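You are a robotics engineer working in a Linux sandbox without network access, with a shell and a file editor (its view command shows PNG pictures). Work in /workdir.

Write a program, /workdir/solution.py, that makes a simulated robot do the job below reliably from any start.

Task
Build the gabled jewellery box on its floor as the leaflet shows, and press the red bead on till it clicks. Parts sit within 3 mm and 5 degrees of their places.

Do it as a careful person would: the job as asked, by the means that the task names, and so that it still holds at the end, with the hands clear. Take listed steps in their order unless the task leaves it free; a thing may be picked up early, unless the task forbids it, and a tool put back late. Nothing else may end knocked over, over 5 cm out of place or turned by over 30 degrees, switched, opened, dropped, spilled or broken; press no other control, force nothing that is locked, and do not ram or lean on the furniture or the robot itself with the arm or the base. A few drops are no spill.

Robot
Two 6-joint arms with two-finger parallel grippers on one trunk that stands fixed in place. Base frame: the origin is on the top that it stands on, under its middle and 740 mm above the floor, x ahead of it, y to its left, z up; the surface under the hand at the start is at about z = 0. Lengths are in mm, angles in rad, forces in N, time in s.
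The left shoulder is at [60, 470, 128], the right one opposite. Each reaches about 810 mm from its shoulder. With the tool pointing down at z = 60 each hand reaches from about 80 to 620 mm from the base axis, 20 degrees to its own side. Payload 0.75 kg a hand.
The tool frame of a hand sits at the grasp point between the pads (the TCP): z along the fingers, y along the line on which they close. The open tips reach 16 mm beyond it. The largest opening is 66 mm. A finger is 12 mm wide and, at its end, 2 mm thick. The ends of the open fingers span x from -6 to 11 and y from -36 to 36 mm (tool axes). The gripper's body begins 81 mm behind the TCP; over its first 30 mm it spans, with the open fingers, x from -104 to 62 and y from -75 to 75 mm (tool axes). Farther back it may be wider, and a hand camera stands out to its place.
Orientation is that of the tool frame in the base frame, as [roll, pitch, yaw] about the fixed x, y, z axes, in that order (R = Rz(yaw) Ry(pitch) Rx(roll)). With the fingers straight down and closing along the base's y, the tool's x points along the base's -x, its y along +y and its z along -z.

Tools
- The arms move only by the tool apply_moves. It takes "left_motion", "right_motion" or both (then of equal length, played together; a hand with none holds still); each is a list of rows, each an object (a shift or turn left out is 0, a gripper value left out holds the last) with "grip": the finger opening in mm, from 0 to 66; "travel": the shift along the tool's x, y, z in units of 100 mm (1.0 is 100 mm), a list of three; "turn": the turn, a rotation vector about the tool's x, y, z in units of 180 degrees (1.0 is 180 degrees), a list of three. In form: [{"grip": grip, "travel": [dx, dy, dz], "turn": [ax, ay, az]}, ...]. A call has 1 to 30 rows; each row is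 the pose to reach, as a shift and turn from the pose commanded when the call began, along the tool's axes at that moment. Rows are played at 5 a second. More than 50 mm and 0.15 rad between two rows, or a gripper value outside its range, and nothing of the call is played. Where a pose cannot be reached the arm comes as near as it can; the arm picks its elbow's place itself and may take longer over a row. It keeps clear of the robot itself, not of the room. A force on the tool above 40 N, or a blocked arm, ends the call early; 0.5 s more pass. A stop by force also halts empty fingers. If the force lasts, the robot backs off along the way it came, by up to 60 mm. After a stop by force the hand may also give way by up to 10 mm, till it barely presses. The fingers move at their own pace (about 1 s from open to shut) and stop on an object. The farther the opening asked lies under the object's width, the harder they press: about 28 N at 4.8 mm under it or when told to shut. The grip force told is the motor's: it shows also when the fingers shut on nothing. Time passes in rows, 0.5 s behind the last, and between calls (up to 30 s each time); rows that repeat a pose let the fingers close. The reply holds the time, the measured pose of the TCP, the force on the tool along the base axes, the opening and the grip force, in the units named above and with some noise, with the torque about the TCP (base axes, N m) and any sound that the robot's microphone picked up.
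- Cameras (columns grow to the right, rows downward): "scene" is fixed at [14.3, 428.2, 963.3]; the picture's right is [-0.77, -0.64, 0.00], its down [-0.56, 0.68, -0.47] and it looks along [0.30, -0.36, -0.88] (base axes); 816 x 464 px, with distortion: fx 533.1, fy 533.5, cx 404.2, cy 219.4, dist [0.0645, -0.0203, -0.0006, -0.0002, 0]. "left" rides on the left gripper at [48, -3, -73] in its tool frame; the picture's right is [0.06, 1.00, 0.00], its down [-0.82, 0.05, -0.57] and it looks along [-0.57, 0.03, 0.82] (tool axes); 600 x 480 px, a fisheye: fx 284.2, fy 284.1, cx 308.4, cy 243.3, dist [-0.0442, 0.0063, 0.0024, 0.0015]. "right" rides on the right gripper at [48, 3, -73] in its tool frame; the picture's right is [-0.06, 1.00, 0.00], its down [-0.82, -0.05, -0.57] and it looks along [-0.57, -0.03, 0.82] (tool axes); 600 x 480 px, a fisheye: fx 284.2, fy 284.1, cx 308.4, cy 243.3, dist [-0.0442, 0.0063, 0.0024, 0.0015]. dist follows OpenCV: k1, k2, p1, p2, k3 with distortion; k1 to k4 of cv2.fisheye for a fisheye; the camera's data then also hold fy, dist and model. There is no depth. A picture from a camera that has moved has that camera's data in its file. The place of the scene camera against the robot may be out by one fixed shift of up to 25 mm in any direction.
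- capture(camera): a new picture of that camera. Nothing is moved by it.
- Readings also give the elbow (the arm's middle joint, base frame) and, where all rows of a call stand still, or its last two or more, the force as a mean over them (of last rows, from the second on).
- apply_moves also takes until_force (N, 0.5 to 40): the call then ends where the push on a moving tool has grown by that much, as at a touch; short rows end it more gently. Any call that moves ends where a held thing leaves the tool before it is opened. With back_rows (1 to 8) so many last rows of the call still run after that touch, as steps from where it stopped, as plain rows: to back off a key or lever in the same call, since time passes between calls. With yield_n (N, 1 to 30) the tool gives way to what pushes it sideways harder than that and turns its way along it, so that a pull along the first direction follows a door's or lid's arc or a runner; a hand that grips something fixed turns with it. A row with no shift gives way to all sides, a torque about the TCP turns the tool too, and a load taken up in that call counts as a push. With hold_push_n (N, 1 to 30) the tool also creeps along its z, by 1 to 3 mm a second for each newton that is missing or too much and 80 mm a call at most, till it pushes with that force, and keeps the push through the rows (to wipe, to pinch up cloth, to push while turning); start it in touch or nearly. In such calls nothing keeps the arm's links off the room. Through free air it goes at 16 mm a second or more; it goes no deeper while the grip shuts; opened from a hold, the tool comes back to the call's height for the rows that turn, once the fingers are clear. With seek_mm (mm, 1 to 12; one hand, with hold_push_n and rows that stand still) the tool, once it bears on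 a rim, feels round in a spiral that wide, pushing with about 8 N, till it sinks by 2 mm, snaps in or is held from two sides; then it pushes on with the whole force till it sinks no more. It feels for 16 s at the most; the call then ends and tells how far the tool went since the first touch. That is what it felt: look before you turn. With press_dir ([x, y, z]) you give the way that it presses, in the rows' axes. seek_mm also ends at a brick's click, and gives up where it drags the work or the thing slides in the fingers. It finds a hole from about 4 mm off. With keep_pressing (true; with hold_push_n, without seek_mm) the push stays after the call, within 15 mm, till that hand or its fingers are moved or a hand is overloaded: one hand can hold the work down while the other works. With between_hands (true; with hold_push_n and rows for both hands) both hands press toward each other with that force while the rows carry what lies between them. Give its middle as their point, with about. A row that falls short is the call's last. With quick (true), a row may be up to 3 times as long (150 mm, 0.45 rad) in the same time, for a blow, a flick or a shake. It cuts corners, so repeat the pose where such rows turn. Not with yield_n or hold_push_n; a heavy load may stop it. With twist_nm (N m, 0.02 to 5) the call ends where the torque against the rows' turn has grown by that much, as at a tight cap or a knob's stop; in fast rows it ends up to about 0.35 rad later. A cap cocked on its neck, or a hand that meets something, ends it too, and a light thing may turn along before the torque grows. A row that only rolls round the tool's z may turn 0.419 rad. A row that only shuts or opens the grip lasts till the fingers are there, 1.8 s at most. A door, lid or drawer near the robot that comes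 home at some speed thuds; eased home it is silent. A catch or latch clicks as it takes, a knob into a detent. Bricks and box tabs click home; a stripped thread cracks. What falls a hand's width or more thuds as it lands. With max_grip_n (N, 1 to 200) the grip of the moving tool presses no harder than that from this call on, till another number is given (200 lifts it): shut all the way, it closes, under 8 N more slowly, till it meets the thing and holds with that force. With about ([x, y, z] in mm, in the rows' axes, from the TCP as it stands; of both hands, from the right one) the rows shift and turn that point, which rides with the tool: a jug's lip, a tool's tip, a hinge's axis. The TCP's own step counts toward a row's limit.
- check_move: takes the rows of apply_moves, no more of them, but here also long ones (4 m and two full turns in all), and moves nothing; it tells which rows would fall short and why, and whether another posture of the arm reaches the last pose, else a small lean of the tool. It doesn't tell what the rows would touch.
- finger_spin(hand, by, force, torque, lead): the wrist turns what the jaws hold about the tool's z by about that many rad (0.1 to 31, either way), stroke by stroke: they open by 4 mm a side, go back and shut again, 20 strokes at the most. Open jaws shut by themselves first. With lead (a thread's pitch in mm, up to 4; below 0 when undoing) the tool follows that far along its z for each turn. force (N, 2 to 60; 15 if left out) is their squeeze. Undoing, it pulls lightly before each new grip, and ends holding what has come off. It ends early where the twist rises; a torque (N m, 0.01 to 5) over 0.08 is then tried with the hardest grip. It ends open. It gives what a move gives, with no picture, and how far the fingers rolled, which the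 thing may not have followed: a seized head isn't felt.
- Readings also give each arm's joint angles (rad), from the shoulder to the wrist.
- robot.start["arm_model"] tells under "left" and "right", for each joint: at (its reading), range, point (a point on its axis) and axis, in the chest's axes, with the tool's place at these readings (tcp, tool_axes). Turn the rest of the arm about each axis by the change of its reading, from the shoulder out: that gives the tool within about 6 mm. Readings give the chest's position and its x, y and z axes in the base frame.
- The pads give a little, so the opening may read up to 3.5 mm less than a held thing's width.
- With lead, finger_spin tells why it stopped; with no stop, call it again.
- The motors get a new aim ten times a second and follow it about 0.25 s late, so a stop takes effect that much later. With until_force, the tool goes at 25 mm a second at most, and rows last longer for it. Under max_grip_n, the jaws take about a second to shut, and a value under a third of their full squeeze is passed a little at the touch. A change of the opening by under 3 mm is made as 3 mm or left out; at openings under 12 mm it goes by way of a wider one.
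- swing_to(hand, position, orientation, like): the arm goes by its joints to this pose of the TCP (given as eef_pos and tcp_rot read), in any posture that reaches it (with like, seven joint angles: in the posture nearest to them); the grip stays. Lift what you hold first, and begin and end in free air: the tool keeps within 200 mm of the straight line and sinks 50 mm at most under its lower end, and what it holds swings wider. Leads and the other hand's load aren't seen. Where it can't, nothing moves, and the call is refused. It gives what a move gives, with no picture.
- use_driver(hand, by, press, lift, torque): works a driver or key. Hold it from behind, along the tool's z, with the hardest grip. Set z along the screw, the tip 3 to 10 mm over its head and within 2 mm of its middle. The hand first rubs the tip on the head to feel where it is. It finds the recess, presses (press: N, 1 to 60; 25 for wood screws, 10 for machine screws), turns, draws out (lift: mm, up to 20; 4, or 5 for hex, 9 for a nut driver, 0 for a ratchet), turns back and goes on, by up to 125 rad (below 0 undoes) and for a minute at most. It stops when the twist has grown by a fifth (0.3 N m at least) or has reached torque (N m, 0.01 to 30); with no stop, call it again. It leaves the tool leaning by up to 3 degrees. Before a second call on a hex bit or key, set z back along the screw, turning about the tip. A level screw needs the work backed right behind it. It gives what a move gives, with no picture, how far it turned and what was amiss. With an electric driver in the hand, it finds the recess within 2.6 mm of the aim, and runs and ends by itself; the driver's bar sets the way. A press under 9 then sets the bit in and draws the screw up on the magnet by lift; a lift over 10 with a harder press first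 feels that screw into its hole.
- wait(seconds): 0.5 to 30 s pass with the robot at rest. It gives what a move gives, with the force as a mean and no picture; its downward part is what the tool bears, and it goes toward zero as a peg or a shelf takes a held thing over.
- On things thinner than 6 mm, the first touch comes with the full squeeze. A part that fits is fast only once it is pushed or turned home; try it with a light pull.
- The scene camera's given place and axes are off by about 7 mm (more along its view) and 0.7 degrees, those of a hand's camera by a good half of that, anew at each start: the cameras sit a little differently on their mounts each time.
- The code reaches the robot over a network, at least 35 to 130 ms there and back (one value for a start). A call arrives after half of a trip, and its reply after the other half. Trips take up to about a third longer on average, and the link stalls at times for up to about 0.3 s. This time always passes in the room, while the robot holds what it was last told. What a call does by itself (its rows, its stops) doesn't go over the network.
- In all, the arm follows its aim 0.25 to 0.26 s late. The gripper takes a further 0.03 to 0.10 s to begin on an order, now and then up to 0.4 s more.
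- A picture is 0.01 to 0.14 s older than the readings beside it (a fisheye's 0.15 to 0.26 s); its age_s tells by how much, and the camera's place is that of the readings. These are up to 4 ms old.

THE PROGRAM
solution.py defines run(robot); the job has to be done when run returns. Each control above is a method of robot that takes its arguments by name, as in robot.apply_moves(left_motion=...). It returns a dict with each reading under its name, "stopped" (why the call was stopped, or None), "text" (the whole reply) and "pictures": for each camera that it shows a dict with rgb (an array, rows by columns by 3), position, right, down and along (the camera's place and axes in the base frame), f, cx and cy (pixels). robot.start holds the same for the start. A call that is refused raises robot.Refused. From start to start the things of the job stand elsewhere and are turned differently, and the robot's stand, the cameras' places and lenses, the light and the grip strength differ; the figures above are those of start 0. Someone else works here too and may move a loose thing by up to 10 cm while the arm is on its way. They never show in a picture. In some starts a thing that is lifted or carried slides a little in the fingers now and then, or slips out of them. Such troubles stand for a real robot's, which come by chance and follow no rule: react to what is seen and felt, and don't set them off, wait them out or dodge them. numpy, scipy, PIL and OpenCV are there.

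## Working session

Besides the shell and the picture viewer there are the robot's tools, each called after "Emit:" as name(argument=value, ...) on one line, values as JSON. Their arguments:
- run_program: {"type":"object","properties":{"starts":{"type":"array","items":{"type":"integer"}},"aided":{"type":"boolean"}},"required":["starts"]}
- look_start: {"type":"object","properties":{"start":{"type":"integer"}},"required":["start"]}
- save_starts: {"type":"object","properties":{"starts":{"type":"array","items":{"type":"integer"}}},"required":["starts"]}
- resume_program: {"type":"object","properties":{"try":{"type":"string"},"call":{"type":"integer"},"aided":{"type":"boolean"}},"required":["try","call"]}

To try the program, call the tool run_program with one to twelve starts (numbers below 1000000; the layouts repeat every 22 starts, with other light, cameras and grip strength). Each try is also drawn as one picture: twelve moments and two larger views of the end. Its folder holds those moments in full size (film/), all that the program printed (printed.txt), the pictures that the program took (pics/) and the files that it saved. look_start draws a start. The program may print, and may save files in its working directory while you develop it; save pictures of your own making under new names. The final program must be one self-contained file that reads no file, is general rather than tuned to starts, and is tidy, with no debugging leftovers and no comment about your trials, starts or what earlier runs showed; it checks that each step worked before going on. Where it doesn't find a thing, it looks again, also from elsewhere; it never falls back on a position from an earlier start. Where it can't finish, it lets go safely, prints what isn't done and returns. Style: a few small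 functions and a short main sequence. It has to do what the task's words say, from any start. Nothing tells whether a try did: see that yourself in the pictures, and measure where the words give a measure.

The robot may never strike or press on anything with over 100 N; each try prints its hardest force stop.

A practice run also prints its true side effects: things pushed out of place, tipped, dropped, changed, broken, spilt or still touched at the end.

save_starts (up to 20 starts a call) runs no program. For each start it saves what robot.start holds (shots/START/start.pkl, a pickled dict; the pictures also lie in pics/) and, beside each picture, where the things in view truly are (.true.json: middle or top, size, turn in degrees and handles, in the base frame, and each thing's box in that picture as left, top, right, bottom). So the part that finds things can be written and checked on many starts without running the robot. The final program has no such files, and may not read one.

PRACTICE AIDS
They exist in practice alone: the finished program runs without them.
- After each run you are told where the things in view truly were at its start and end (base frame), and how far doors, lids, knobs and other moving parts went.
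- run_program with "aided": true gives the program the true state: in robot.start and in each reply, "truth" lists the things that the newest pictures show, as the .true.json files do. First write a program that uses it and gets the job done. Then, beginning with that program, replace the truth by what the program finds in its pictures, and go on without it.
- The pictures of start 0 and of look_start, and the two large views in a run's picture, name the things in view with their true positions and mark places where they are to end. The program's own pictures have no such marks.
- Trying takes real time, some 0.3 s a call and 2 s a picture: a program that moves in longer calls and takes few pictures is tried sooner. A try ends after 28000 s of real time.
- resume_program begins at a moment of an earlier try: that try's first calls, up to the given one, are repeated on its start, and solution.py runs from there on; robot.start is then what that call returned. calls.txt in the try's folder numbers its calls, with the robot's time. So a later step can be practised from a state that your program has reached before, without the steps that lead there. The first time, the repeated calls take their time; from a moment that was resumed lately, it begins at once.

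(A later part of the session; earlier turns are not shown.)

```bash
cd /workdir && cat src/30_vision.py
```

```text
# ---------------------------------------------------------------- pictures

def features(rgb):
    """Two hues and a damped brightness, on a log scale."""
    r, g, b = np.moveaxis(np.log(np.asarray(rgb, np.float32) + 10), -1, 0)
    return np.stack([r - b, 2 * g - r - b, 0.1 * (r + g + b)], -1)


def picture_pose(picture):
    axes = np.array([picture['right'], picture['down'], picture['along']]).T
    return pose(Rotation.from_matrix(axes).as_matrix(), picture['position'])


class View:
    """A fisheye picture, the camera's pose with its spread (mm, rad), and the hands that are in the way."""

    def __init__(self, picture, T, spread, hands):
        self.rgb = picture['rgb'].astype(np.float32)
        self.focus = np.array([picture['f'], picture['fy']])
        self.centre = np.array([picture['cx'], picture['cy']])
        self.lens = np.r_[picture['dist'][::-1], 1]
        self.T, self.expected, self.spread, self.hands = T, T, np.repeat(spread, 3), hands
        self.size = np.array(self.rgb.shape[1::-1])

    def project(self, points):
        """Pixels of points in the camera's frame."""
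        r = norm(points[..., :2], axis=-1, keepdims=True) + 1e-9
        angle = np.arctan2(r, points[..., 2:])
        return self.centre + self.focus * points[..., :2] / r * angle * np.polyval(self.lens, np.minimum(angle ** 2, 2))

    def rays(self, pixels):
        """Directions in the world of the rays through pixels."""
        flat = (pixels - self.centre) / self.focus
        angle = r = norm(flat, axis=-1, keepdims=True) + 1e-9
        for _ in range(5):
            angle = r / np.polyval(self.lens, angle ** 2)
        return np.concatenate([flat / r * np.sin(angle), np.cos(angle)], -1) @ self.T[:3, :3].T

    def pixels(self, points):
        return self.project((points - self.T[:3, 3]) @ self.T[:3, :3])

    def shows(self, pixels):
        inside = ((pixels > 5) & (pixels < self.size - 6)).all(-1)
        return inside & (norm(pixels - self.size / 2, axis=-1) < 288)

    def trace(self, parts, pixels):
        return trace(parts + self.hands, self.T[:3, 3], self.rays(pixels))


def trace(parts, origin, rays):
    """Distance, material and normal of what rays meet; the table if no part."""
    distance = origin[2] / np.maximum(-rays[:, 2], 0.02)
    kind, normal = np.zeros(len(rays), int), np.tile(Z, (len(rays), 1))
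    for part in parts:
        R = part.T[:3, :3]
        reach, face = part.shape.cast((origin - part.T[:3, 3]) @ R, rays @ R)
        hit = reach < distance
        distance[hit], kind[hit] = reach[hit], part.shape.kinds[face[hit]]
        normal[hit] = part.shape.planes[face[hit], :3] @ R.T
    return distance, kind, normal


def surface(parts, spots):
    """Height of what lies uppermost at some spots."""
    rays = unit(spots * [1, 1, 0] - 1e5 * Z)
    return 1e5 + trace(parts, 1e5 * Z, rays)[0] * rays[:, 2]


# ---------------------------------------------------------------- fitting edges

def outline_points(view, part, spacing):
    """Points along a part's silhouette and creases, in its frame, with their edges' directions."""
    shape, eye = part.shape, (inv(part.T) @ view.T)[:3, 3]
    front = shape.planes[:, :3] @ eye + shape.planes[:, 3] > 0
    one, other = shape.edges[:, 2], shape.edges[:, 3]
    sharp = (shape.planes[one, :3] * shape.planes[other, :3]).sum(1) < 0.8
    edges = shape.edges[(front[one] ^ front[other]) | (front[one] & front[other] & sharp)]
    a, b = shape.corners[edges[:, 0]], shape.corners[edges[:, 1]]
    angle = norm(unit(a - eye) - unit(b - eye), axis=1)
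    counts = np.clip(np.round(angle * view.focus[0] / spacing), 1, 60).astype(int)
    edge = np.repeat(np.arange(len(edges)), counts)
    share = (np.arange(len(edge)) - (np.cumsum(counts) - counts)[edge] + 0.5) / counts[edge]
    return a[edge] + share[:, None] * (b - a)[edge], unit(b - a)[edge]


def expected_edges(view, parts, used, free):
    """Where the model foretells a visible step in colour, and the colours on its two sides."""
    found = [outline_points(view, part, 3 if part in free else 6) for part in used]
    owner = np.repeat(np.arange(len(used)), [len(points) for points, _ in found])
    local = np.vstack([points for points, _ in found])
    world = np.vstack([apply(part.T, points) for part, (points, _) in zip(used, found)])
    along = np.vstack([ways @ part.T[:3, :3].T for part, (_, ways) in zip(used, found)])
    pixel = view.pixels(world)
    seen = view.shows(pixel)
    owner, local, world, along, pixel = owner[seen], local[seen], world[seen], along[seen], pixel[seen]
    across = unit(view.pixels(world + 0.05 * along) - pixel)[:, ::-1] * [-1, 1]
    distance, kind, normal = view.trace(parts, np.vstack([pixel + k * across for k in (-0.05, 0.05, -2, 2)]))
    colour = features(shade(kind, normal)).reshape(4, -1, 3)
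    good = np.abs(distance.reshape(4, -1)[:2].min(0) - norm(world - view.T[:3, 3], axis=1)) < 1
    good &= norm(colour[1] - colour[0], axis=1) > 0.12
    good &= (np.abs(colour[:2] - colour[2:]).sum(2) < 0.07).all(0)
    good &= kind.reshape(4, -1).max(0) < np.where(owner < len(used) - len(free), KIND['paper'], KIND['ignored'])
    edges = dict(owner=owner, local=local, pixel=pixel, across=across, before=colour[0], after=colour[1])
    return {name: values[good] for name, values in edges.items()}


def find_edges(view, edges, reach):
    """Searches across each foretold edge for its step in colour; adds the pixel found and a weight."""
    half, across = 6, edges['across']
    offsets = np.arange(-reach - 3, reach + 3.01, 0.5)
    profile = 0
    for k in (-2, 0, 2):
        where = (edges['pixel'] + k * across[:, ::-1] * [1, -1])[:, None] + offsets[:, None] * across[:, None]
        profile = profile + cv2.remap(view.rgb, where.astype(np.float32), None, cv2.INTER_LINEAR) / 3
    total = np.concatenate([0 * profile[:, :1], np.cumsum(profile, 1)], 1)
    c = np.arange(half, len(offsets) - half)
    before = (total[:, c - 1] - total[:, c - half]) / (half - 1)
    after = (total[:, c + half + 1] - total[:, c + 2]) / (half - 1)
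    seen_before, seen_after = features(before), features(after)
    step = (edges['after'] - edges['before'])[:, None]
    strength = ((seen_after - seen_before) * step).sum(2) / (step * step).sum(2)
    miss = (seen_before - edges['before'][:, None]) ** 2 + (seen_after - edges['after'][:, None]) ** 2
    score = np.clip(strength, 0, 1.5) * np.exp(-miss @ [4, 4, 2] - 0.3 * (offsets[c] / reach) ** 2)
    rows, best = np.arange(len(score)), score.argmax(1)
    slope = ((profile[:, 2:] - profile[:, :-2]) * (after - before)[rows, best][:, None]).sum(2)
    place = offsets[c][best]
    for _ in range(3):
        weight = np.maximum(slope, 0) ** 2 * np.exp(-0.3 * (offsets[1:-1] - place[:, None]) ** 2) + 1e-9
        place = weight @ offsets[1:-1] / weight.sum(1)
    edges['found'] = edges['pixel'] + place[:, None] * across
    edges['weight'] = np.clip((score[rows, best] - 0.1) / 0.3, 0, 1)


def edge_errors(view, edges, used, frames):
    """Pixel errors of the edges, and their slopes against the camera's pose and each free part's."""
    poses = np.array([part.T for part in used])[edges['owner']]
    world = np.einsum('nij,nj->ni', poses[:, :3, :3], edges['local']) + poses[:, :3, 3]
    seen = apply(inv(view.T), world)
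    pixel = view.project(seen)
    pull = np.stack([((view.project(seen + 0.01 * e) - pixel) * edges['across']).sum(1) * 100 for e in (X, Y, Z)], 1)
    slopes = [-np.c_[pull, np.cross(seen, pull)]]
    for part, frame in frames.items():
        own = pull @ view.T[:3, :3].T @ frame[:3, :3] * (edges['owner'] == used.index(part))[:, None]
        slopes.append(np.c_[own, np.cross(apply(inv(frame), world), own)])
    return ((pixel - edges['found']) * edges['across']).sum(1), np.hstack(slopes)


def fit(views, parts, free=None, reaches=(8, 5, 3), trusted=None):
    """Fits the cameras' poses, and those of the free parts, to the edges in the views.

    free maps a part to a frame and its spread along and about that frame's axes. Gives, for each free part,
    the share of its edges that were found where the fit puts them.
    """
    free = free or {}
    used = [part for part in (trusted or parts) if part not in free] + list(free)
    starts = {part: inv(frame) @ part.T for part, (frame, _) in free.items()}
    prior = np.concatenate([view.spread for view in views] + [spread for _, spread in free.values()]) ** -2.
    x = np.zeros((len(views) + len(free), 6))
    x[:len(views)] = [untwist(inv(view.expected) @ view.T) for view in views]
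    frames = {part: frame for part, (frame, _) in free.items()}
    for reach in reaches:
        for view in views:
            view.edges = expected_edges(view, parts, used, free)
            if len(view.edges['owner']):
                find_edges(view, view.edges, reach)
        for k in range(6):
            normal, pull = np.diag(prior), prior * x.ravel()
            for i, view in enumerate(views):
                view.information, view.edges['good'] = np.zeros((6, 6)), np.zeros(0, bool)
                if len(view.edges['owner']):
                    error, slopes = edge_errors(view, view.edges, used, frames)
                    weight = 0.5 * view.edges['weight'] / (1 + (error / max(0.8, reach / 2 * 0.75 ** k)) ** 2) ** 2
                    own = np.r_[6 * i:6 * i + 6, 6 * len(views):x.size]
                    normal[np.ix_(own, own)] += (slopes.T * weight) @ slopes
                    pull[own] += slopes.T @ (weight * error)
                    still = weight * (view.edges['owner'] < len(used) - len(free))
                    view.information = (slopes[:, :6].T * still) @ slopes[:, :6]
                    view.edges['good'] = (np.abs(error) < 1.2) & (view.edges['weight'] > 0.25)
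            x -= np.linalg.solve(normal, pull).reshape(-1, 6)
            for view, row in zip(views, x):
                view.T = view.expected @ twist(row)
            for part, row in zip(free, x[len(views):]):
                frames[part] = free[part][0] @ twist(row)
                part.T = frames[part] @ starts[part]
    for view in views:
        view.match = view.edges['good'].sum() / (len(view.edges['good']) + 20)
    owner, good = (np.concatenate([view.edges[name] for view in views]) for name in ('owner', 'good'))
    return [good[owner == used.index(part)].sum() / ((owner == used.index(part)).sum() + 5) for part in free]


def locate_camera(view, parts, tries):
    """Fits a camera whose pose is known only roughly, from ever farther guesses till the edges agree."""
    guess, best = view.T, (0, view.T)
    for k in range(tries):
        x = RANDOM.standard_normal(6) * [25, 15, 5, 0.03, 0.03, 0.03] * min(k, 1 + k / 15)
        view.T = pose(spin(x[3:]) @ guess[:3, :3], guess[:3, 3] + x[:3])
        fit([view], parts, reaches=(30, 20, 12, 8, 5))
        best = max(best, (view.match, view.T), key=lambda tried: tried[0])
        if view.match > 0.62:
            break
    view.T = best[1]
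    fit([view], parts, reaches=(5, 3))


# ---------------------------------------------------------------- searching by colour

def likeness(seen, expected):
    miss = (seen - expected) / np.float32([0.24, 0.16, 0.17])
    return np.log(np.exp(-0.5 * (miss * miss).sum(-1)) + 0.03)


class Evidence:
    """How much better a supposed surface explains the views' pixels than the known parts do."""

    STEP = 2

    def __init__(self, views, parts):
        self.views, self.parts, self.maps = views, list(parts), []
        for view in views:
            small = cv2.resize(view.rgb, None, fx=1 / self.STEP, fy=1 / self.STEP, interpolation=cv2.INTER_AREA)
            pixels = (np.indices(small.shape[:2]).reshape(2, -1)[::-1].T + 0.5) * self.STEP - 0.5
            distance, kind, normal = view.trace(parts, pixels)
            seen = features(small).reshape(-1, 3)
            known = np.where(kind >= KIND['paper'], np.nan, likeness(seen, features(shade(kind, normal))))
            self.maps.append((seen, view.rays(pixels), distance, known))

    def covered(self, part):
        """For each view: its maps, the pixels that a part would cover, and the part's distance and likeness there."""
        for view, (seen, rays, distance, known) in zip(self.views, self.maps):
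            reach, kind, normal = trace([part], view.T[:3, 3], rays)
            hit = reach < distance
            yield distance, known, hit, reach[hit], likeness(seen[hit], features(shade(kind[hit], normal[hit])))

    def gain(self, part):
        return sum(np.nansum(fitting - known[hit]) for _, known, hit, _, fitting in self.covered(part))

    def add(self, part):
        self.parts.append(part)
        for distance, known, hit, reach, fitting in self.covered(part):
            distance[hit], known[hit] = reach, fitting

    def sightings(self, points):
        """For each view: the colours at some points, how well the known parts explain them, and whether they are in sight."""
        for view, (seen, _, distance, known) in zip(self.views, self.maps):
            pixel, back = view.pixels(points), view.T[:3, 3] - points
            cell = np.clip(pixel + 0.5, 0, view.size - 1).astype(int) // self.STEP @ [1, view.size[0] // self.STEP]
            shown = view.shows(pixel) & (norm(back, axis=-1) < distance[cell] + 6) & np.isfinite(known[cell])
            yield seen[cell], np.nan_to_num(known[cell]), shown, back

    def weigh(self, points, kinds, normals):
        """The gain for each of some surface points, summed over the views by how large they would show it."""
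        total, expected = 0, features(shade(kinds, normals))
        for seen, known, shown, back in self.sightings(points):
            reach = norm(back, axis=-1)
            size = shown * np.maximum((back * normals).sum(-1), 0) / reach * np.minimum(250 / reach, 1)
            total = total + (likeness(seen, expected) - known) * size
        return total

    def haze(self, points, material):
        """The gain for each of some points if it lay within a material, whichever way that faces."""
        total, count, shades = np.zeros(len(points)), 2, features(shade(material, np.outer((0, 0.4, 1), Z)))
        for seen, known, shown, _ in self.sightings(points):
            total[shown] += np.max([likeness(seen[shown], each) for each in shades], 0) - known[shown]
            count = count + shown
        return total / count

    def score(self, shape, poses, count):
        some = shape.spread[:count]
        faces = shape.faces[some]
        normals = shape.planes[faces, :3] @ np.swapaxes(poses[:, :3, :3], 1, 2)
        return self.weigh(apply(poses, shape.points[some]), shape.kinds[faces], normals).mean(1)

    def climb(self, shape, frame, T, spread, rounds=8, tries=100):
        """The best pose near T by a random search that narrows; the spread is along and about a frame's axes."""
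        best, spread, own = np.zeros(6), np.array(spread, float), inv(frame) @ T
        for _ in range(rounds):
            x = best + spread * RANDOM.standard_normal((tries, 6))
            x[0] = best
            top = x[np.argsort(-self.score(shape, frame @ twist(x) @ own, 200))[:tries // 10]]
            best, spread = top[0], 0.5 * spread + 0.5 * top.std(0)
        return frame @ twist(best) @ own

    def likeliest(self, shape, poses, count):
        """The best few of some poses of a shape, each unlike the others."""
        scores, middles, found = self.score(shape, poses, 40), poses @ inv(shape.centred), []
        for _ in range(count):
            found.append(poses[scores.argmax()])
            away, turned = gap_between(middles[scores.argmax()], middles)
            scores[(away < 20) & (turned < 50)] = -np.inf
        return found

    def lying(self, kind, region):
        """The likeliest poses of a part that lies steadily on a level top."""
        shape, spots = SHAPES[kind], grid(region * [1, 1, 0], 3 if np.ptp(region[:, 0]) < 100 else 6).reshape(-1, 3)
        height = surface(self.parts, spots)
        spots = (spots + np.outer(height, Z))[(height < 30) | (kind == 'bead')]
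        spots, found = best_spread(spots, self.haze(spots + 7 * Z, shape.material)), []
        for attitude, count in zip(attitudes(kind) if len(spots) else [], (2, 7, 1, 4) if kind == 'bead' else (3, 2, 2, 2)):
            turns = pose(turn(Z, np.arange(0, 360, 15)) @ attitude) @ shape.centred
            poses = pose(p=spots - apply(turns[0], shape.corners)[:, 2].min() * Z)[:, None] @ turns
            found += self.likeliest(shape, poses.reshape(-1, 4, 4), count)
        return found

    def leaning(self, shape, region):
        """The likeliest poses of a shape that is turned in any way."""
        cell, radius = 6, norm(shape.high - shape.low) / 2 + 6
        cells = grid(region + np.outer(SIGNS, [radius] * 3), cell)
        points, haze = cells.reshape(-1, 3), np.full(cells.shape[:3], -3.)
        space = ((cells > TABLE[0] - [50, 50, 0]) & (cells < TABLE[1] + 50)).all(-1)
        haze[space] = self.haze(cells[space], shape.material)
        within = ((region[0] <= points) & (points <= region[1])).all(1)
        middles = best_spread(points[within], gaussian_filter(np.maximum(haze, 0), radius / 60).ravel()[within])
        turns = pose(Rotation.random(2000, RANDOM).as_matrix()) @ shape.centred
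        strides = np.array(haze.strides) // haze.itemsize
        offsets = (apply(turns, RANDOM.choice(shape.points, 40)) / cell).round().astype(int) @ strides
        scores = np.array([haze.take(offsets + k).mean(1) for k in ((middles - points[0]) / cell).round().astype(int) @ strides])
        i, k = np.unravel_index(np.argsort(-scores, None)[:3000], scores.shape)
        return self.likeliest(shape, pose(p=middles[i]) @ turns[k], 5)


TABLE = np.array([(-340, -410, 0), (240, 480, 190)])
NEARBY = np.outer(SIGNS, (18, 18, 18))


def grid(region, spacing):
    return np.stack(np.meshgrid(*[np.arange(a, b + 1, spacing) for a, b in region.T], indexing='ij'), -1).astype(float)


def best_spread(points, gains, count=260):
    """Those of some points that have a good gain, thinned out evenly."""
    points, spacing = points[gains >= min(0.5, np.sort(gains)[-30:].min(initial=1))], 6
    while len(thinned(points, spacing)) > count:
        spacing *= 1.1
    return thinned(points, spacing)


def own_frame(part):
    return pose(p=part.middle())


def best_views(views, part, parts, count=5):
    """The views that show most of a part."""
    points = part.points()[::len(part.shape.points) // 60]

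    def worth(view):
        pixel, reach = view.pixels(points), norm(points - view.T[:3, 3], axis=1)
        return ((view.shows(pixel) & (view.trace(parts, pixel)[0] > reach - 8)) / reach).sum()
    return sorted(views, key=worth)[-count:]


def plausibility(part, parts):
    """1 for a part that stands upright on something; less if it is overturned, 0 if it is buried or floats."""
    points = part.points()
    buried, gap = (ground(points) - points[:, 2]).max(), (points[:, 2] - surface(parts, points)).min()
    return np.clip((5 - buried) / 2.5, 0, 1) * np.clip((8 - gap) / 4, 0, 1) * (1 if part.T[2, 2] > 0.9 else 0.97)


def likeliest_twin(part, worth):
    """A part, or one that is turned so as to look nearly the same, whichever is worth most."""
    return max([part] + [new_part(part.kind, part.T @ T) for T in TWINS.get(part.kind, ())], key=worth)


def search(kind, evidence, region):
    """Looks for a loose part of this kind; gives the best find and its share of matching edges."""
    shape = SHAPES[kind]
    spread = np.array((5, 5, 1, 0.002, 0.002, 0.3) if kind == 'bead' else (6, 6, 4, 0.12, 0.12, 0.12))

    def refined(T):
        part = new_part(kind, T)
        quality, = fit(best_views(evidence.views, part, evidence.parts), evidence.parts + [part],
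                       {part: (own_frame(part), spread)}, (8, 5, 3))
        return evidence.gain(part) * plausibility(part, evidence.parts), quality, part

    def best_near(poses, *finds):
        finds += tuple(refined(evidence.climb(shape, own_frame(new_part(kind, T)), T, 1.3 * spread)) for T in poses)
        return max(finds, key=lambda find: find[0] * min(find[1], 0.7))

    find = best_near(evidence.lying(kind, region), (0, 0, new_part(kind, pose(p=region.mean(0)))))
    if find[1] < 0.7 and kind != 'bead':
        find = best_near(evidence.leaning(shape, region), find)
    gain, quality, part = best_near([find[2].T] * 2, find)
    twin = likeliest_twin(part, lambda twin: evidence.gain(twin) * plausibility(twin, evidence.parts))
    if twin is not part:
        gain, quality, part = refined(twin.T)
    return part, quality if gain > 0 else 0
```

```bash
cd /workdir && for s in 10 11 17; do echo "== $s"; SKIP="grip|slide" W=170 dev/lg 038_start$s 15 | head -60; done
```

```text
== 10
922 STEP 15 bead
934 v175 INSPECT q0.75 [-140.4 417.1 20.2] up [0.00 -0.00 1.00] gain [685] cpu 313
934 PLAN seat bead left from [-140 417 20] az22 t40 pad [0 0 10]  -> [0 0 178] az-90 t40 cost 1.56 cpu 313
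938 v176 q0.65 d0.4/0.3  0.73/0.5
940 >> apply_moves None left hand out of reach, approached as far as the arm can: row 1 (row 1: the arm would meet the robot's body; short by 12.0 mm and 0.017 rad) | lef
941 PLAN seat bead left from [-140 417 20] az-158 t45 pad [0 0 9]  -> [0 0 178] az-90 t45 cost 1.63 cpu 314
946 v177 q0.41 d0.8/0.3  0.55/0.5
953 watch [-165 -92 257] az30 t55
956 v178 q0.55 d0.3/0.3 [-4.6 -1.4 28.2][0.6 0.2 -0.8] 0.66/0.6 0.77/0.4
960 v179 q0.42 d0.2/0.0 [4.6 -0.7 16.4][-0.3 -0.1 0.9] 0.70/0.5 0.81/0.4
964 v180 q0.52 d0.2/0.0 [0.4 1.0 5.9][0.0 0.2 0.8] 0.70/0.6 0.80/0.4
965 sink [-0.0 -0.0 -10.9] F [2 -3 2]
968 v181 q0.37 d0.7/3.9 [-0.6 1.2 -0.1][3.6 -0.1 0.8] 0.66/0.5 0.72/0.5
969 stir [0.3 -0.6 -0.5] F [1 -1 1]
972 v182 q0.40 d0.5/0.5 [-1.0 0.9 -5.2][4.4 0.1 0.6] 0.64/0.4 0.72/0.3
974 bear 6 F [-1 2 2] moved [0.6 0.4 -2.6][0.4 -0.1 -0.1] gap 14.4 False
976 bear 10 F [4 -4 12] moved [-0.1 0.1 -0.6][-0.0 0.2 0.1] gap 14.4 False
977 >> apply_moves None left joints allow a turn about the tool's z of: [2.094, -3.84] | heard: snap
978 bear 14 F [-0 -1 13] moved [0.3 -0.1 -0.8][-0.0 0.0 0.0] gap 14.4 True
980 bear 8 F [-1 2 8] moved [0.1 0.1 0.2][-0.0 0.1 0.0] gap 14.4 True
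982 bear 2 F [-0 0 3] moved [0.1 0.2 0.2][0.1 -0.1 0.0] gap 14.4 True
985 v183 q0.33 d0.2/0.0 [-0.7 1.3 -8.9][4.9 0.2 0.6] 0.64/0.7 0.75/0.5
987 STEP 16 end
== 11
852 STEP 15 bead
866 v159 INSPECT q0.79 [-153.2 67.4 20.4] up [0.00 -0.00 1.00] gain [791] cpu 295
866 PLAN seat bead right from [-153 67 20] az81 t5 pad [0 0 10]  -> [0 0 178] az90 t5 cost 1.23 cpu 295
871 v160 q0.71 d0.4/0.3  0.86/0.3
878 watch [-183 149 247] az-40 t65
881 v161 q0.49 d1.3/0.1 [1.4 0.4 32.3][0.5 -0.3 -0.1] 0.75/0.4 0.80/0.8
885 v162 q0.35 d0.1/0.0 [-1.2 2.8 11.6][-0.3 0.4 0.1] 0.63/0.3 0.75/0.6
889 v163 q0.32 d0.1/0.0 [1.7 -0.3 1.9][-0.4 0.4 0.1] 0.68/0.6 0.79/0.7
893 v164 q0.31 d0.1/0.0 [-0.3 0.0 1.7][-0.5 0.5 0.1] 0.69/0.3 0.78/0.7
894 sink [-0.0 -0.0 -6.7] F [3 5 1]
897 v165 q0.26 d0.4/0.7 [0.0 0.2 -5.5][0.1 0.7 0.1] 0.64/0.3 0.75/0.5
899 bear 6 F [4 5 5] moved [0.7 0.4 -2.6][0.3 -0.2 -0.1] gap 14.9 False
901 bear 10 F [-3 -4 2] moved [-0.2 -0.5 -0.0][-0.2 0.1 0.0] gap 14.9 False
903 bear 14 F [0 -0 15] moved [0.1 -0.4 -1.5][-0.1 0.1 0.3] gap 14.9 False
905 bear 18 F [-2 -3 16] moved [-0.1 -0.3 -0.1][-0.2 0.1 0.0] gap 14.9 False
907 bear 22 F [-2 -0 23] moved [0.1 -0.2 -0.1][-0.1 -0.0 -0.0] gap 14.9 False
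909 bear 25 F [3 2 30] moved [-0.2 -0.3 -0.2][0.0 0.0 -0.1] gap 14.9 False
911 bear 28 F [1 2 28] moved [0.0 0.1 -0.0][0.1 0.1 0.0] gap 14.9 False
913 bear 30 F [-2 -3 26] moved [0.1 0.0 0.0][0.0 -0.1 -0.0] gap 14.9 False
915 bear 32 F [2 4 36] moved [0.0 -0.1 -0.1][-0.0 -0.0 0.0] gap 14.9 False
917 bear 8 F [2 3 9] moved [-0.1 0.6 0.6][0.1 0.0 0.1] gap 14.9 False
919 bear 2 F [-1 -0 -0] moved [-0.2 1.0 0.5][0.3 -0.1 -0.0] gap 14.9 False
922 v166 q-1.00 d0.0/0.0 [0.1 0.6 -9.1][0.4 0.6 0.3] 0.65/1.1 0.73/0.5
927 v167 q0.42 d3.4/0.2 [0.2 0.1 -7.3][0.2 0.1 0.0] 0.76/0.6 0.77/0.5
939 v168 q0.64 d2.0/0.3 [0.1 0.2 -8.4][-0.3 -0.1 0.0] 0.77/0.6 0.85/0.5 0.76/0.6
939 PLAN seat bead right from [1 -0 181] az89 t15 pad [0 0 9]  -> [0 0 178] az90 t15 cost 0.58 cpu 312
943 v169 q-1.00 d0.0/0.0 [0.1 0.2 -8.4][-0.3 -0.1 0.0] 0.76/0.7
943 TROUBLE Lost('the bead is not where it was') locate <- locate <- reach_for <- take <- carry_out [-91 549 268] [1 -1 237]
953 v170 q0.53 d2.0/0.2 [0.0 0.2 -8.5][-0.2 -0.1 0.0] 0.83/0.8 0.85/0.6 0.76/0.9
953 PLAN seat bead right from [1 -0 180] az89 t15 pad [0 0 9]  -> [0 0 178] az90 t15 cost 0.61 cpu 317
957 v171 q0.29 d0.6/0.1 [0.2 0.7 -8.6][-0.2 -0.1 0.0] 0.77/0.9
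961 watch [-148 121 215] az-40 t65
964 v172 q-1.00 d0.0/0.0 [-1.8 0.2 -8.7][-0.2 0.0 0.3] 0.68/0.8 0.70/0.4
964 TROUBLE Lost('the bead is not where it was') locate <- locate <- measure <- put_in <- carry_out [-84 69 228] [-1 1 192]
971 v173 q-1.00 d0.0/0.0 [-1.6 -0.5 -7.9][-0.2 0.0 0.3] 0.61/0.5 0.61/0.5
971 TROUBLE Lost('the bead is not where it was') locate <- locate <- measure <- examine <- make_sure [-26 136 278] [-1 -0 193]
979 v174 q0.25 d1.5/3.6 [-1.6 -2.3 -5.7][-3.8 -0.0 0.3] 0.62/1.0 0.63/0.9
979 EXAMINED pad [1 -1 10] change 1.1/3.6
979 PLAN seat bead right from hand pad [1 -1 10]  -> [0 0 178] az90 t19 cost 0.00 cpu 326
983 watch [-149 119 218] az-40 t65
986 v175 q0.26 d0.7/0.5 [-0.1 -0.8 -5.1][-4.1 -0.1 0.3] 0.69/0.9 0.72/0.6
988 bear 6 F [-1 -1 1] moved [-0.7 -1.2 -2.7][-0.3 0.3 0.1] gap 14.9 False
990 bear 10 F [-2 -2 9] moved [0.6 0.3 -1.0][-0.2 -0.4 0.1] gap 14.9 False
992 bear 14 F [2 2 15] moved [0.1 0.0 -3.0][-0.4 0.2 -0.1] gap 14.3 False
994 bear 18 F [-2 -1 15] moved [-0.1 -0.1 -0.1][-0.0 -0.0 0.1] gap 14.3 False
996 bear 22 F [-2 -1 22] moved [-0.0 -0.3 -0.2][-0.1 0.1 0.0] gap 14.3 False
998 bear 25 F [3 1 27] moved [-0.1 0.1 -0.1][0.1 0.1 0.0] gap 14.3 False
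1000 bear 28 F [-0 -0 27] moved [0.2 0.0 0.1][0.1 -0.1 -0.0] gap 14.3 False
1002 bear 30 F [1 2 30] moved [-0.0 -0.1 -0.1][-0.1 -0.0 -0.0] gap 14.3 False
1004 bear 32 F [1 0 32] moved [0.0 -0.1 -0.0][-0.0 -0.0 0.0] gap 14.3 False
1006 bear 8 F [0 1 11] moved [-0.2 0.6 0.4][-0.0 0.1 0.1] gap 14.3 False
1008 bear 2 F [-0 1 3] moved [0.1 0.4 0.4][0.2 0.1 -0.1] gap 14.3 False
1011 v176 q-1.00 d0.0/0.0 [-0.3 -1.4 -11.4][-4.9 0.3 0.5] 0.70/1.0 0.71/0.6
1016 v177 q0.41 d2.2/0.1 [-0.2 -0.3 -8.4][0.0 0.1 0.0] 0.75/1.0 0.73/0.7
1028 v178 q0.44 d2.1/0.3 [-0.3 -0.2 -8.4][-0.3 -0.1 0.0] 0.83/1.2 0.79/0.8 0.77/1.3
1028 STEP 16 end
== 17
901 STEP 15 bead
906 REFUSED swing_to it found no way there; nothing moved
907 REFUSED swing_to it found no way there; nothing moved
908 REFUSED swing_to it found no way there; nothing moved
916 v172 INSPECT q0.55 [-217.5 339.0 9.5] up [-0.00 0.00 1.00] gain [715] cpu 310
916 PLAN seat bead left from [-217 339 9] az2 t50 pad [0 0 10]  -> [0 0 178] az-90 t50 cost 1.50 cpu 311
921 v173 q0.49 d0.8/0.3  0.71/0.5
928 watch [-141 -78 292] az30 t45
931 v174 q0.51 d1.5/0.1 [2.3 0.3 27.1][-0.0 -0.2 0.3] 0.76/1.0 0.83/0.7
935 v175 q0.45 d0.2/0.0 [5.7 0.4 20.8][-0.5 -0.5 0.3] 0.72/0.8 0.82/0.7
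939 v176 q0.45 d0.2/0.0 [-0.3 -0.6 9.2][-0.4 -0.4 0.4] 0.70/0.8 0.81/0.9
943 v177 q0.43 d0.1/0.0 [-0.8 0.9 3.4][-0.4 -0.4 0.4] 0.67/0.8 0.78/0.8
944 sink [-0.0 -0.0 -8.4] F [1 -1 3]
947 v178 q0.46 d1.9/5.7 [-0.2 3.2 -3.7][5.1 -0.5 0.1] 0.66/0.9 0.77/0.8
949 bear 6 F [-0 1 3] moved [-0.2 -0.1 -5.1][0.2 0.0 -0.2] gap 14.8 False
951 bear 10 F [0 -1 11] moved [0.2 -0.1 -0.4][-0.1 0.3 0.2] gap 14.8 False
953 bear 14 F [-2 3 12] moved [-0.3 0.3 -0.2][0.2 -0.1 -0.1] gap 14.8 False
955 bear 18 F [1 -0 18] moved [0.2 0.2 -1.0][0.2 -0.1 -0.0] gap 14.8 False
957 bear 22 F [1 -2 22] moved [0.1 0.1 -0.2][0.0 0.1 0.1] gap 14.8 False
959 bear 25 F [-1 2 23] moved [0.3 0.1 -0.3][0.0 0.0 0.2] gap 14.8 False
961 bear 28 F [2 0 29] moved [-0.2 -0.1 -0.4][-0.1 -0.1 -0.2] gap 14.8 False
963 bear 30 F [-3 4 27] moved [0.0 0.5 -0.1][0.2 0.1 -0.2] gap 14.8 False
965 bear 32 F [2 -3 36] moved [-0.0 -0.0 -0.2][-0.1 -0.2 -0.3] gap 14.8 False
967 bear 8 F [-2 2 8] moved [0.2 -0.0 0.9][-0.1 0.3 0.2] gap 14.8 False
969 bear 2 F [1 -2 4] moved [0.1 0.0 0.4][0.0 0.1 0.2] gap 14.8 False
972 v179 q0.39 d2.7/1.7 [-0.2 1.8 -8.5][7.2 -0.0 0.1] 0.63/0.9 0.81/0.5
977 v180 q0.42 d1.8/0.2 [-0.2 0.5 -8.8][-0.1 0.2 0.0] 0.78/0.8 0.81/0.6
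989 v181 q0.62 d2.1/0.2 [-0.7 -0.1 -8.5][-0.1 -0.1 0.1] 0.76/1.6 0.80/0.8 0.85/0.8
989 PLAN seat bead right from [-1 1 180] az90 t15 pad [0 0 9]  -> [0 0 178] az90 t15 cost 0.50 cpu 322
994 v182 q0.48 d0.4/0.3 [-0.4 0.1 -8.7][-0.4 -0.1 -0.0] 0.80/0.9
998 watch [97 169 213] az-120 t64
1001 v183 q-1.00 d0.0/0.0 [-2.0 -0.0 -8.9][-0.5 0.5 0.1] 0.73/1.7 0.72/1.3
1001 TROUBLE Lost('the bead is not where it was') locate <- locate <- measure <- put_in <- carry_out [53 94 227] [-2 0 186]
1008 v184 q-1.00 d0.0/0.0 [-1.6 0.3 -9.1][-0.5 0.5 0.1] 0.69/2.0 0.74/1.3
1008 TROUBLE Lost('the bead is not where it was') locate <- locate <- measure <- examine <- make_sure [-26 137 277] [-1 1 186]
1015 v185 q0.30 d2.6/2.4 [-0.4 -1.0 -7.2][-2.7 0.7 0.1] 0.69/1.8 0.71/1.1
1015 EXAMINED pad [1 1 3] change 2.5/2.4
1015 PLAN seat bead right from hand pad [1 1 3]  -> [0 0 178] az90 t17 cost 0.00 cpu 331
1017 watch [96 168 213] az-120 t65
1020 v186 q0.38 d0.4/1.3 [-0.1 -1.4 -7.4][-4.0 0.6 0.1] 0.73/1.0 0.72/1.0
1022 bear 6 F [-2 -3 1] moved [-0.0 0.1 -0.0][-0.1 -0.0 0.0] gap 15.8 False
1024 bear 10 F [-1 -3 11] moved [-0.2 0.0 -0.2][-0.1 0.3 0.1] gap 15.8 False
1026 bear 14 F [-2 -2 14] moved [0.1 -0.0 -0.1][0.0 -0.0 -0.0] gap 15.8 False
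1028 bear 18 F [0 0 19] moved [-0.3 -0.2 -0.1][-0.0 0.0 -0.0] gap 15.8 False
1030 bear 22 F [4 4 23] moved [-0.1 -0.3 -0.4][0.1 0.2 0.0] gap 15.8 False
1032 bear 25 F [-2 -2 21] moved [0.2 -0.0 -0.1][0.0 -0.1 -0.0] gap 16.0 False
1034 bear 28 F [3 4 26] moved [-0.3 -0.5 -8.4][-0.9 0.6 -0.1] gap 16.0 False
1036 bear 30 F [1 0 28] moved [0.1 0.1 -0.2][0.0 -0.1 0.1] gap 16.0 False
1038 bear 32 F [-1 -1 30] moved [0.1 -0.2 -0.3][-0.1 -0.0 -0.0] gap 16.0 False
1040 bear 8 F [2 2 13] moved [0.2 0.0 -0.0][-0.2 0.0 0.0] gap 16.0 False
1042 bear 2 F [-4 -5 -0] moved [0.3 -0.7 0.3][-0.3 0.0 0.0] gap 16.0 False
1045 v187 q-1.00 d0.0/0.0 [-0.1 -3.4 -16.7][-5.5 1.6 0.3] 0.73/1.8 0.69/1.9
1050 v188 q0.44 d1.5/0.2 [-0.4 0.1 -9.3][0.0 -0.2 -0.0] 0.81/2.0 0.73/1.7
1061 v189 q0.62 d1.9/0.4 [0.2 0.0 -8.6][-0.3 -0.3 0.1] 0.78/1.7 0.86/2.2 0.85/1.8
1061 PLAN seat bead right from [1 -0 180] az89 t15 pad [0 0 9]  -> [0 0 178] az90 t15 cost 0.53 cpu 340
1065 v190 q0.47 d0.3/0.2 [0.0 0.1 -8.5][-0.5 -0.3 0.1] 0.79/1.9
1070 watch [-150 126 212] az-40 t65
1073 v191 q0.25 d1.3/2.3 [-0.3 -1.1 -7.7][-2.8 -0.1 0.4] 0.73/1.3 0.76/1.8
1075 bear 6 F [2 3 8] moved [-0.0 0.1 -0.1][0.0 -0.1 0.1] gap 15.8 False
1077 bear 10 F [-0 0 8] moved [-0.1 0.0 0.0][-0.0 0.1 -0.0] gap 15.8 False
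```

```bash
cd /workdir && SKIP="grip|slide|bear (6|8|10|18|25|28|30|2) " W=150 dev/lg 038_start14 15 | head -120; ls dev/; cat dev/x_bead.py 2>/dev/null | head -40
```

```text
848 STEP 15 bead
862 v156 INSPECT q0.55 [-219.7 111.3 9.0] up [-0.00 -0.00 1.00] gain [397] cpu 298
862 PLAN seat bead left from [-220 111 9] az-108 t55 pad [0 0 9]  -> [0 0 178] az-90 t55 cost 1.50 cpu 299
867 v157 q0.35 d0.7/0.3  0.71/1.1
874 watch [-180 -61 258] az20 t55
877 v158 q0.37 d1.0/0.4 [1.4 1.8 26.3][0.5 -0.2 -0.0] 0.75/1.2 0.77/1.2
881 v159 q0.26 d0.0/0.0 [3.9 0.2 20.0][-0.3 -0.3 0.4] 0.74/0.9 0.79/1.1
885 v160 q0.34 d1.5/0.3 [-0.2 0.3 12.4][-0.1 -0.2 0.3] 0.65/1.2 0.79/1.0
889 v161 q0.30 d0.1/0.0 [-0.5 0.3 4.3][-0.2 -0.3 0.3] 0.64/1.2 0.77/1.0
890 sink [-0.0 -0.0 -9.3] F [1 -2 7]
893 v162 q0.27 d0.3/0.1 [0.4 -1.1 0.5][-1.0 -0.3 0.5] 0.59/1.9 0.78/1.9
894 stir [-0.7 1.7 -0.5] F [-1 1 5]
897 v163 q0.32 d2.1/3.7 [-0.5 2.7 -0.1][2.7 -0.4 0.4] 0.56/0.7 0.80/0.9
898 stir [0.2 -2.1 -0.5] F [-1 2 5]
901 v164 q0.40 d1.7/3.0 [0.1 3.4 -0.5][5.7 -0.4 0.5] 0.56/1.3 0.77/1.6
902 stir [-0.4 -2.8 -0.5] F [-2 4 6]
905 v165 q0.41 d1.6/1.7 [0.4 3.8 -0.7][7.4 -0.5 0.5] 0.58/1.7 0.76/1.8
909 v166 q0.46 d1.0/0.2 [0.5 8.1 3.3][8.5 -0.3 0.3] 0.71/2.0 0.80/1.4
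913 v167 q0.51 d0.4/0.1 [0.5 0.5 10.6][0.2 -0.2 0.1] 0.61/1.8 0.81/1.7
917 v168 q0.55 d0.3/0.0 [-0.5 0.7 3.3][0.2 -0.1 0.0] 0.54/1.8 0.82/1.7
918 sink [-0.0 -0.0 -8.3] F [2 -0 5]
921 v169 q0.53 d0.8/0.6 [-0.7 0.6 0.5][0.2 -0.2 0.1] 0.53/2.0 0.79/1.9
922 stir [0.4 0.1 -0.5] F [0 -0 5]
925 v170 q0.63 d0.6/0.2 [-0.6 1.2 0.3][-0.1 -0.3 0.1] 0.48/1.7 0.81/1.7
926 stir [0.3 -0.6 -0.5] F [0 -0 6]
929 v171 q0.59 d0.5/0.5 [-0.5 1.5 0.3][0.3 -0.3 -0.1] 0.51/1.8 0.81/1.8
930 stir [0.2 -0.9 -0.5] F [-1 2 5]
933 v172 q0.61 d0.6/0.4 [-0.5 1.6 0.2][0.7 -0.3 0.0] 0.52/2.1 0.80/1.9
937 v173 q0.58 d0.7/0.2 [-0.1 4.0 4.5][1.4 -0.2 0.0] 0.54/1.7 0.80/1.6
941 v174 q0.60 d0.2/0.1 [-0.0 0.9 10.8][-0.2 -0.1 -0.1] 0.62/1.8 0.79/1.7
945 v175 q0.58 d0.2/0.0 [1.7 0.0 3.0][-0.1 -0.0 0.0] 0.53/1.9 0.82/1.6
949 v176 q0.63 d0.1/0.1 [0.0 0.0 3.3][-0.2 -0.0 -0.1] 0.51/1.7 0.83/1.6
950 sink [-0.0 -0.0 -8.3] F [2 -0 4]
953 v177 q0.55 d0.2/0.3 [0.2 -0.8 0.7][-0.6 -0.2 -0.0] 0.48/2.2 0.81/1.7
954 stir [-0.5 1.4 -0.5] F [2 -2 6]
957 v178 q0.52 d0.6/0.5 [0.1 -0.6 0.7][-1.3 -0.2 0.0] 0.49/1.4 0.85/1.3
958 stir [-0.4 1.2 -0.5] F [-1 0 6]
961 v179 q0.58 d0.7/0.4 [-0.7 1.6 0.9][-1.7 -0.4 -0.2] 0.48/1.0 0.81/0.6
962 stir [0.4 -1.0 -0.5] F [0 0 5]
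965 v180 q0.57 d0.1/0.3 [0.3 -0.4 0.7][-1.3 -0.3 -0.4] 0.49/1.0 0.83/1.0
969 v181 q0.63 d0.2/0.1 [2.0 -0.9 3.5][-0.6 -0.2 -0.4] 0.55/0.8 0.83/0.9
973 v182 q0.61 d0.2/0.0 [-1.5 0.5 3.2][-0.6 -0.2 -0.5] 0.55/0.8 0.84/0.9
974 sink [-0.0 -0.0 -8.2] F [1 -1 4]
977 v183 q0.55 d0.9/0.3 [-1.9 0.7 0.6][-0.9 -0.2 -0.5] 0.57/1.5 0.83/1.5
978 stir [1.5 -0.1 -0.5] F [-1 2 6]
981 v184 q0.53 d0.5/0.4 [-2.0 1.0 0.5][-0.8 -0.1 -0.4] 0.55/1.6 0.83/1.6
982 stir [1.6 -0.4 -0.5] F [1 -0 6]
985 v185 q0.57 d0.6/0.6 [-2.2 0.6 0.4][-0.2 0.1 -0.4] 0.52/1.8 0.81/1.8
986 stir [1.9 0.0 -0.5] F [-2 2 5]
989 v186 q0.34 d0.9/0.4 [-1.9 0.8 0.3][0.1 0.2 -0.4] 0.47/2.4 0.79/1.9
993 v187 q0.49 d0.4/0.6 [-3.0 1.4 3.6][1.5 0.2 -0.2] 0.52/1.6 0.83/1.5
997 v188 q0.58 d0.2/0.1 [0.8 1.0 3.7][0.2 0.1 0.1] 0.47/1.8 0.83/1.6
1001 v189 q0.51 d0.3/0.0 [-0.0 -0.1 3.1][0.2 0.2 -0.0] 0.45/1.6 0.83/1.6
1002 sink [-0.0 -0.0 -8.1] F [1 -1 5]
1005 v190 q0.51 d0.5/0.4 [-1.0 -0.4 0.1][-0.9 0.2 0.2] 0.42/1.9 0.78/1.8
1006 stir [0.7 1.0 -0.5] F [-1 2 4]
1009 v191 q0.48 d0.3/0.5 [-1.1 -0.0 0.2][-0.4 0.2 0.1] 0.41/1.6 0.82/1.7
1010 stir [0.8 0.6 -0.5] F [0 -0 6]
1013 v192 q0.25 d0.3/0.2 [-1.2 0.2 0.1][-0.3 0.1 -0.0] 0.39/1.4 0.79/1.6
1014 stir [0.9 0.5 -0.5] F [-1 0 5]
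1017 v193 q0.47 d0.1/0.3 [-1.2 0.4 0.1][-0.5 0.2 -0.1] 0.43/1.6 0.83/1.5
1021 v194 q0.52 d0.3/0.2 [-0.7 -0.0 2.6][0.5 0.2 0.1] 0.44/1.6 0.83/1.6
1025 v195 q0.51 d0.2/0.0 [1.3 -0.6 4.3][0.4 0.1 0.2] 0.46/1.7 0.83/1.5
1026 sink [-0.0 -0.0 -9.3] F [2 -1 5]
1029 v196 q0.49 d0.3/0.4 [0.6 -0.8 0.3][-0.5 0.1 0.2] 0.43/1.8 0.81/1.6
1030 stir [-0.9 1.4 -0.5] F [-1 1 4]
1033 v197 q0.53 d1.0/0.4 [0.2 -0.6 0.4][-0.5 -0.2 0.0] 0.47/0.6 0.84/0.9
1034 stir [-0.6 1.2 -0.5] F [-0 1 5]
1037 v198 q0.55 d0.5/0.4 [0.3 -0.6 0.4][-0.2 -0.3 -0.1] 0.49/0.2 0.83/0.5
1038 stir [-0.6 1.2 -0.5] F [2 -2 6]
1041 v199 q0.42 d0.4/0.6 [-1.2 -0.2 0.5][-0.9 -0.4 -0.2] 0.44/1.0 0.85/1.0
1045 v200 q0.67 d0.7/0.3 [3.0 -2.3 4.7][-0.1 -0.3 -0.5] 0.54/0.8 0.86/0.8
1049 v201 q0.67 d0.1/0.0 [-1.4 0.1 10.1][-0.0 -0.3 -0.5] 0.59/0.8 0.86/0.8
1053 v202 q0.54 d0.3/0.0 [-2.4 -0.4 3.6][-0.2 -0.4 -0.5] 0.47/0.7 0.85/0.9
1054 sink [-0.0 -0.0 -8.6] F [1 -1 5]
1057 v203 q0.58 d0.6/0.3 [-2.8 0.1 0.4][-0.3 -0.3 -0.4] 0.40/0.9 0.84/1.0
1058 stir [2.5 0.5 -0.5] F [-1 2 5]
1061 v204 q0.49 d0.3/0.6 [-2.5 -0.3 0.4][-1.1 -0.4 -0.7] 0.39/0.8 0.85/0.8
1062 stir [2.2 0.9 -0.5] F [0 1 5]
1065 v205 q0.49 d0.2/0.9 [-2.3 0.5 0.4][-1.9 -0.2 -0.8] 0.48/0.4 0.84/0.6
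1066 stir [2.0 0.2 -0.5] F [-1 -0 6]
1069 v206 q0.48 d0.6/0.6 [-2.1 0.4 0.4][-2.5 -0.1 -0.6] 0.44/0.5 0.85/0.8
1073 v207 q0.44 d0.1/0.1 [-3.4 1.5 4.1][-1.7 -0.2 -0.1] 0.56/0.7 0.84/0.7
1077 v208 q0.47 d0.1/0.1 [0.6 1.0 10.0][0.0 0.1 0.1] 0.57/0.7 0.85/0.8
1081 v209 q0.49 d0.2/0.0 [0.2 -0.2 4.5][-0.1 0.1 0.2] 0.49/0.7 0.86/0.8
1082 sink [-0.0 -0.0 -9.5] F [2 -0 3]
1085 v210 q0.31 d0.2/0.1 [-0.3 -1.9 -4.8][-0.1 0.2 0.0] 0.42/0.4 0.80/0.6
1091 bear 14 F [2 -1 17] moved [-0.1 0.2 -0.5][0.0 -0.2 0.1] gap 14.1 False
1095 bear 22 F [-2 2 23] moved [-0.3 0.1 -0.5][0.1 -0.1 -0.2] gap 14.1 False
1103 bear 32 F [-1 0 32] moved [-0.1 0.2 -0.3][0.2 0.1 -0.0] gap 14.1 False
1110 v211 q-1.00 d0.0/0.0 [0.2 -1.5 -5.8][0.1 -0.0 0.1] 0.43/0.9 0.72/0.9
1115 v212 q0.29 d11.1/13.9 [-1.9 -10.7 -9.7][2.4 13.3 3.4] 0.70/1.0 0.83/0.8
1128 v213 INSPECT q0.67 [1.0 -8.3 179.2] up [-0.00 0.00 1.00] gain [358] cpu 380
1128 PLAN seat bead right from [1 -8 179] az84 t10 pad [0 0 9]  -> [0 0 178] az90 t10 cost 0.62 cpu 380
1133 v214 q0.31 d0.7/0.2 [0.2 -9.7 -9.8][-0.5 0.1 -6.5] 0.80/1.4
1139 watch [-181 143 290] az-40 t55
1142 v215 q0.44 d1.5/3.7 [2.4 -1.6 29.6][-3.4 -0.0 -0.4] 0.80/1.7 0.80/1.3
1146 v216 q0.40 d0.3/0.1 [-2.0 4.5 12.7][-0.1 -0.1 0.8] 0.81/1.8 0.79/1.4
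1150 v217 q0.38 d0.3/0.1 [-0.5 -0.6 12.2][-0.1 -0.2 0.9] 0.80/1.7 0.82/1.5
1154 v218 q0.49 d0.2/0.2 [-0.2 -0.7 3.3][-0.3 -0.2 0.9] 0.79/1.7 0.82/1.4
1155 sink [-0.0 -0.0 -8.3] F [2 3 2]
1158 v219 q-1.00 d0.0/0.0 [0.0 -0.7 -5.2][-0.3 -0.2 0.9] 0.74/1.5 0.80/1.4
1158 TROUBLE Lost('the bead is not where it was') locate <- locate <- measure <- enter <- <genexpr> <- put_in <- carry_out [-108 88 288] [-0 2 194]
1166 v220 q0.28 d0.6/0.2 [0.4 -1.8 -5.6][-0.2 -0.3 0.9] 0.76/1.4 0.71/1.3
1166 EXAMINED pad [2 0 9] change 0.6/0.2
1166 PLAN seat bead right from hand pad [2 0 9]  -> [0 0 178] az91 t14 cost 0.00 cpu 395
1169 watch [-155 122 219] az-40 t65
1172 v221 q-1.00 d0.0/0.0 [0.7 -2.1 -6.0][-0.2 -0.2 0.9] 0.72/1.6 0.76/1.7
1172 TROUBLE Lost('the bead is not where it was') locate <- locate <- measure <- put_in <- carry_out [-83 69 230] [0 1 193]
1181 v222 q-1.00 d0.0/0.0 [0.9 -2.4 -6.1][-0.2 -0.2 0.8] 0.73/1.1 0.74/1.5
1181 TROUBLE Lost('the bead is not where it was') locate <- locate <- measure <- examine <- make_sure [-82 69 233] [1 0 193]
1190 v223 q-1.00 d0.0/0.0 [0.9 -2.5 -5.8][-0.2 -0.3 0.9] 0.72/1.3 0.74/1.7
1190 TROUBLE Lost('the bead is not where it was') locate <- locate <- measure <- examine <- make_sure [-81 68 233] [1 0 193]
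1199 v224 q-1.00 d0.0/0.0 [1.0 -2.4 -5.9][-0.2 -0.3 0.9] 0.73/1.3 0.74/1.6
1199 TROUBLE Lost('the bead is not where it was') locate <- locate <- measure <- examine <- make_sure [-82 69 233] [1 0 193]
1208 v225 q-1.00 d0.0/0.0 [1.1 -2.4 -5.9][-0.2 -0.3 0.9] 0.72/1.3 0.75/1.8
1208 TROUBLE Lost('the bead is not where it was') locate <- locate <- measure <- examine <- make_sure [-82 69 233] [1 0 193]
1224 v226 q0.67 d2.3/0.3 [0.2 0.5 -8.3][-0.2 -0.1 0.0] 0.80/1.3 0.82/1.6 0.79/1.1
1224 PLAN seat bead right from [1 1 181] az90 t15 pad [0 0 9]  -> [0 0 178] az90 t15 cost 0.63 cpu 415
1228 v227 q0.27 d0.1/0.1 [0.1 0.4 -8.4][-0.3 -0.2 0.0] 0.79/1.5
a_ins.py
cfg.py
draw.py
ed.py
ends.py
hook.py
lg
mkviews.py
mock.py
rect.py
refit.py
see.py
st.py
sv.py
t10.py
t11.py
t12.py
t13.py
t14.py
t15.py
t16.py
t17.py
t18.py
t19.py
t2.py
t20.py
t21.py
t22.py
t23.py
t24.py
t25.py
t26.py
t3.py
t4.py
t5.py
t6.py
t7.py
t8.py
t9.py
t_board.py
t_cal.py
t_plan.py
x_bead.py
x_cal.py
x_drop.py
x_flat.py
x_ins.py
x_press.py
x_swing.py
zoom.py

def run(robot):
    robot = Spy(robot)
    try:
        shop, steps, first = restore(robot, RESUME)
        beam = [p for p in shop.parts if p.kind == 'beam'][0]; shop.inspect(beam)
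        under = Step('beam', beam.T, 10); under.part, under.seat = beam, beam.T; shop.fixed.append(beam)
        step = DEV['step'] = Step('bead', beam.T @ at(0, 0, 10.6), 11, [under], range(0, 360, 30))
        shop.install(step); print('done')
    except Exception as e:
        say(' <- '.join('%s:%d' % (f.name, f.lineno) for f in traceback.extract_tb(e.__traceback__)[::-1]), repr(e)); print('FAILED', DEV['n'], repr(e))
```

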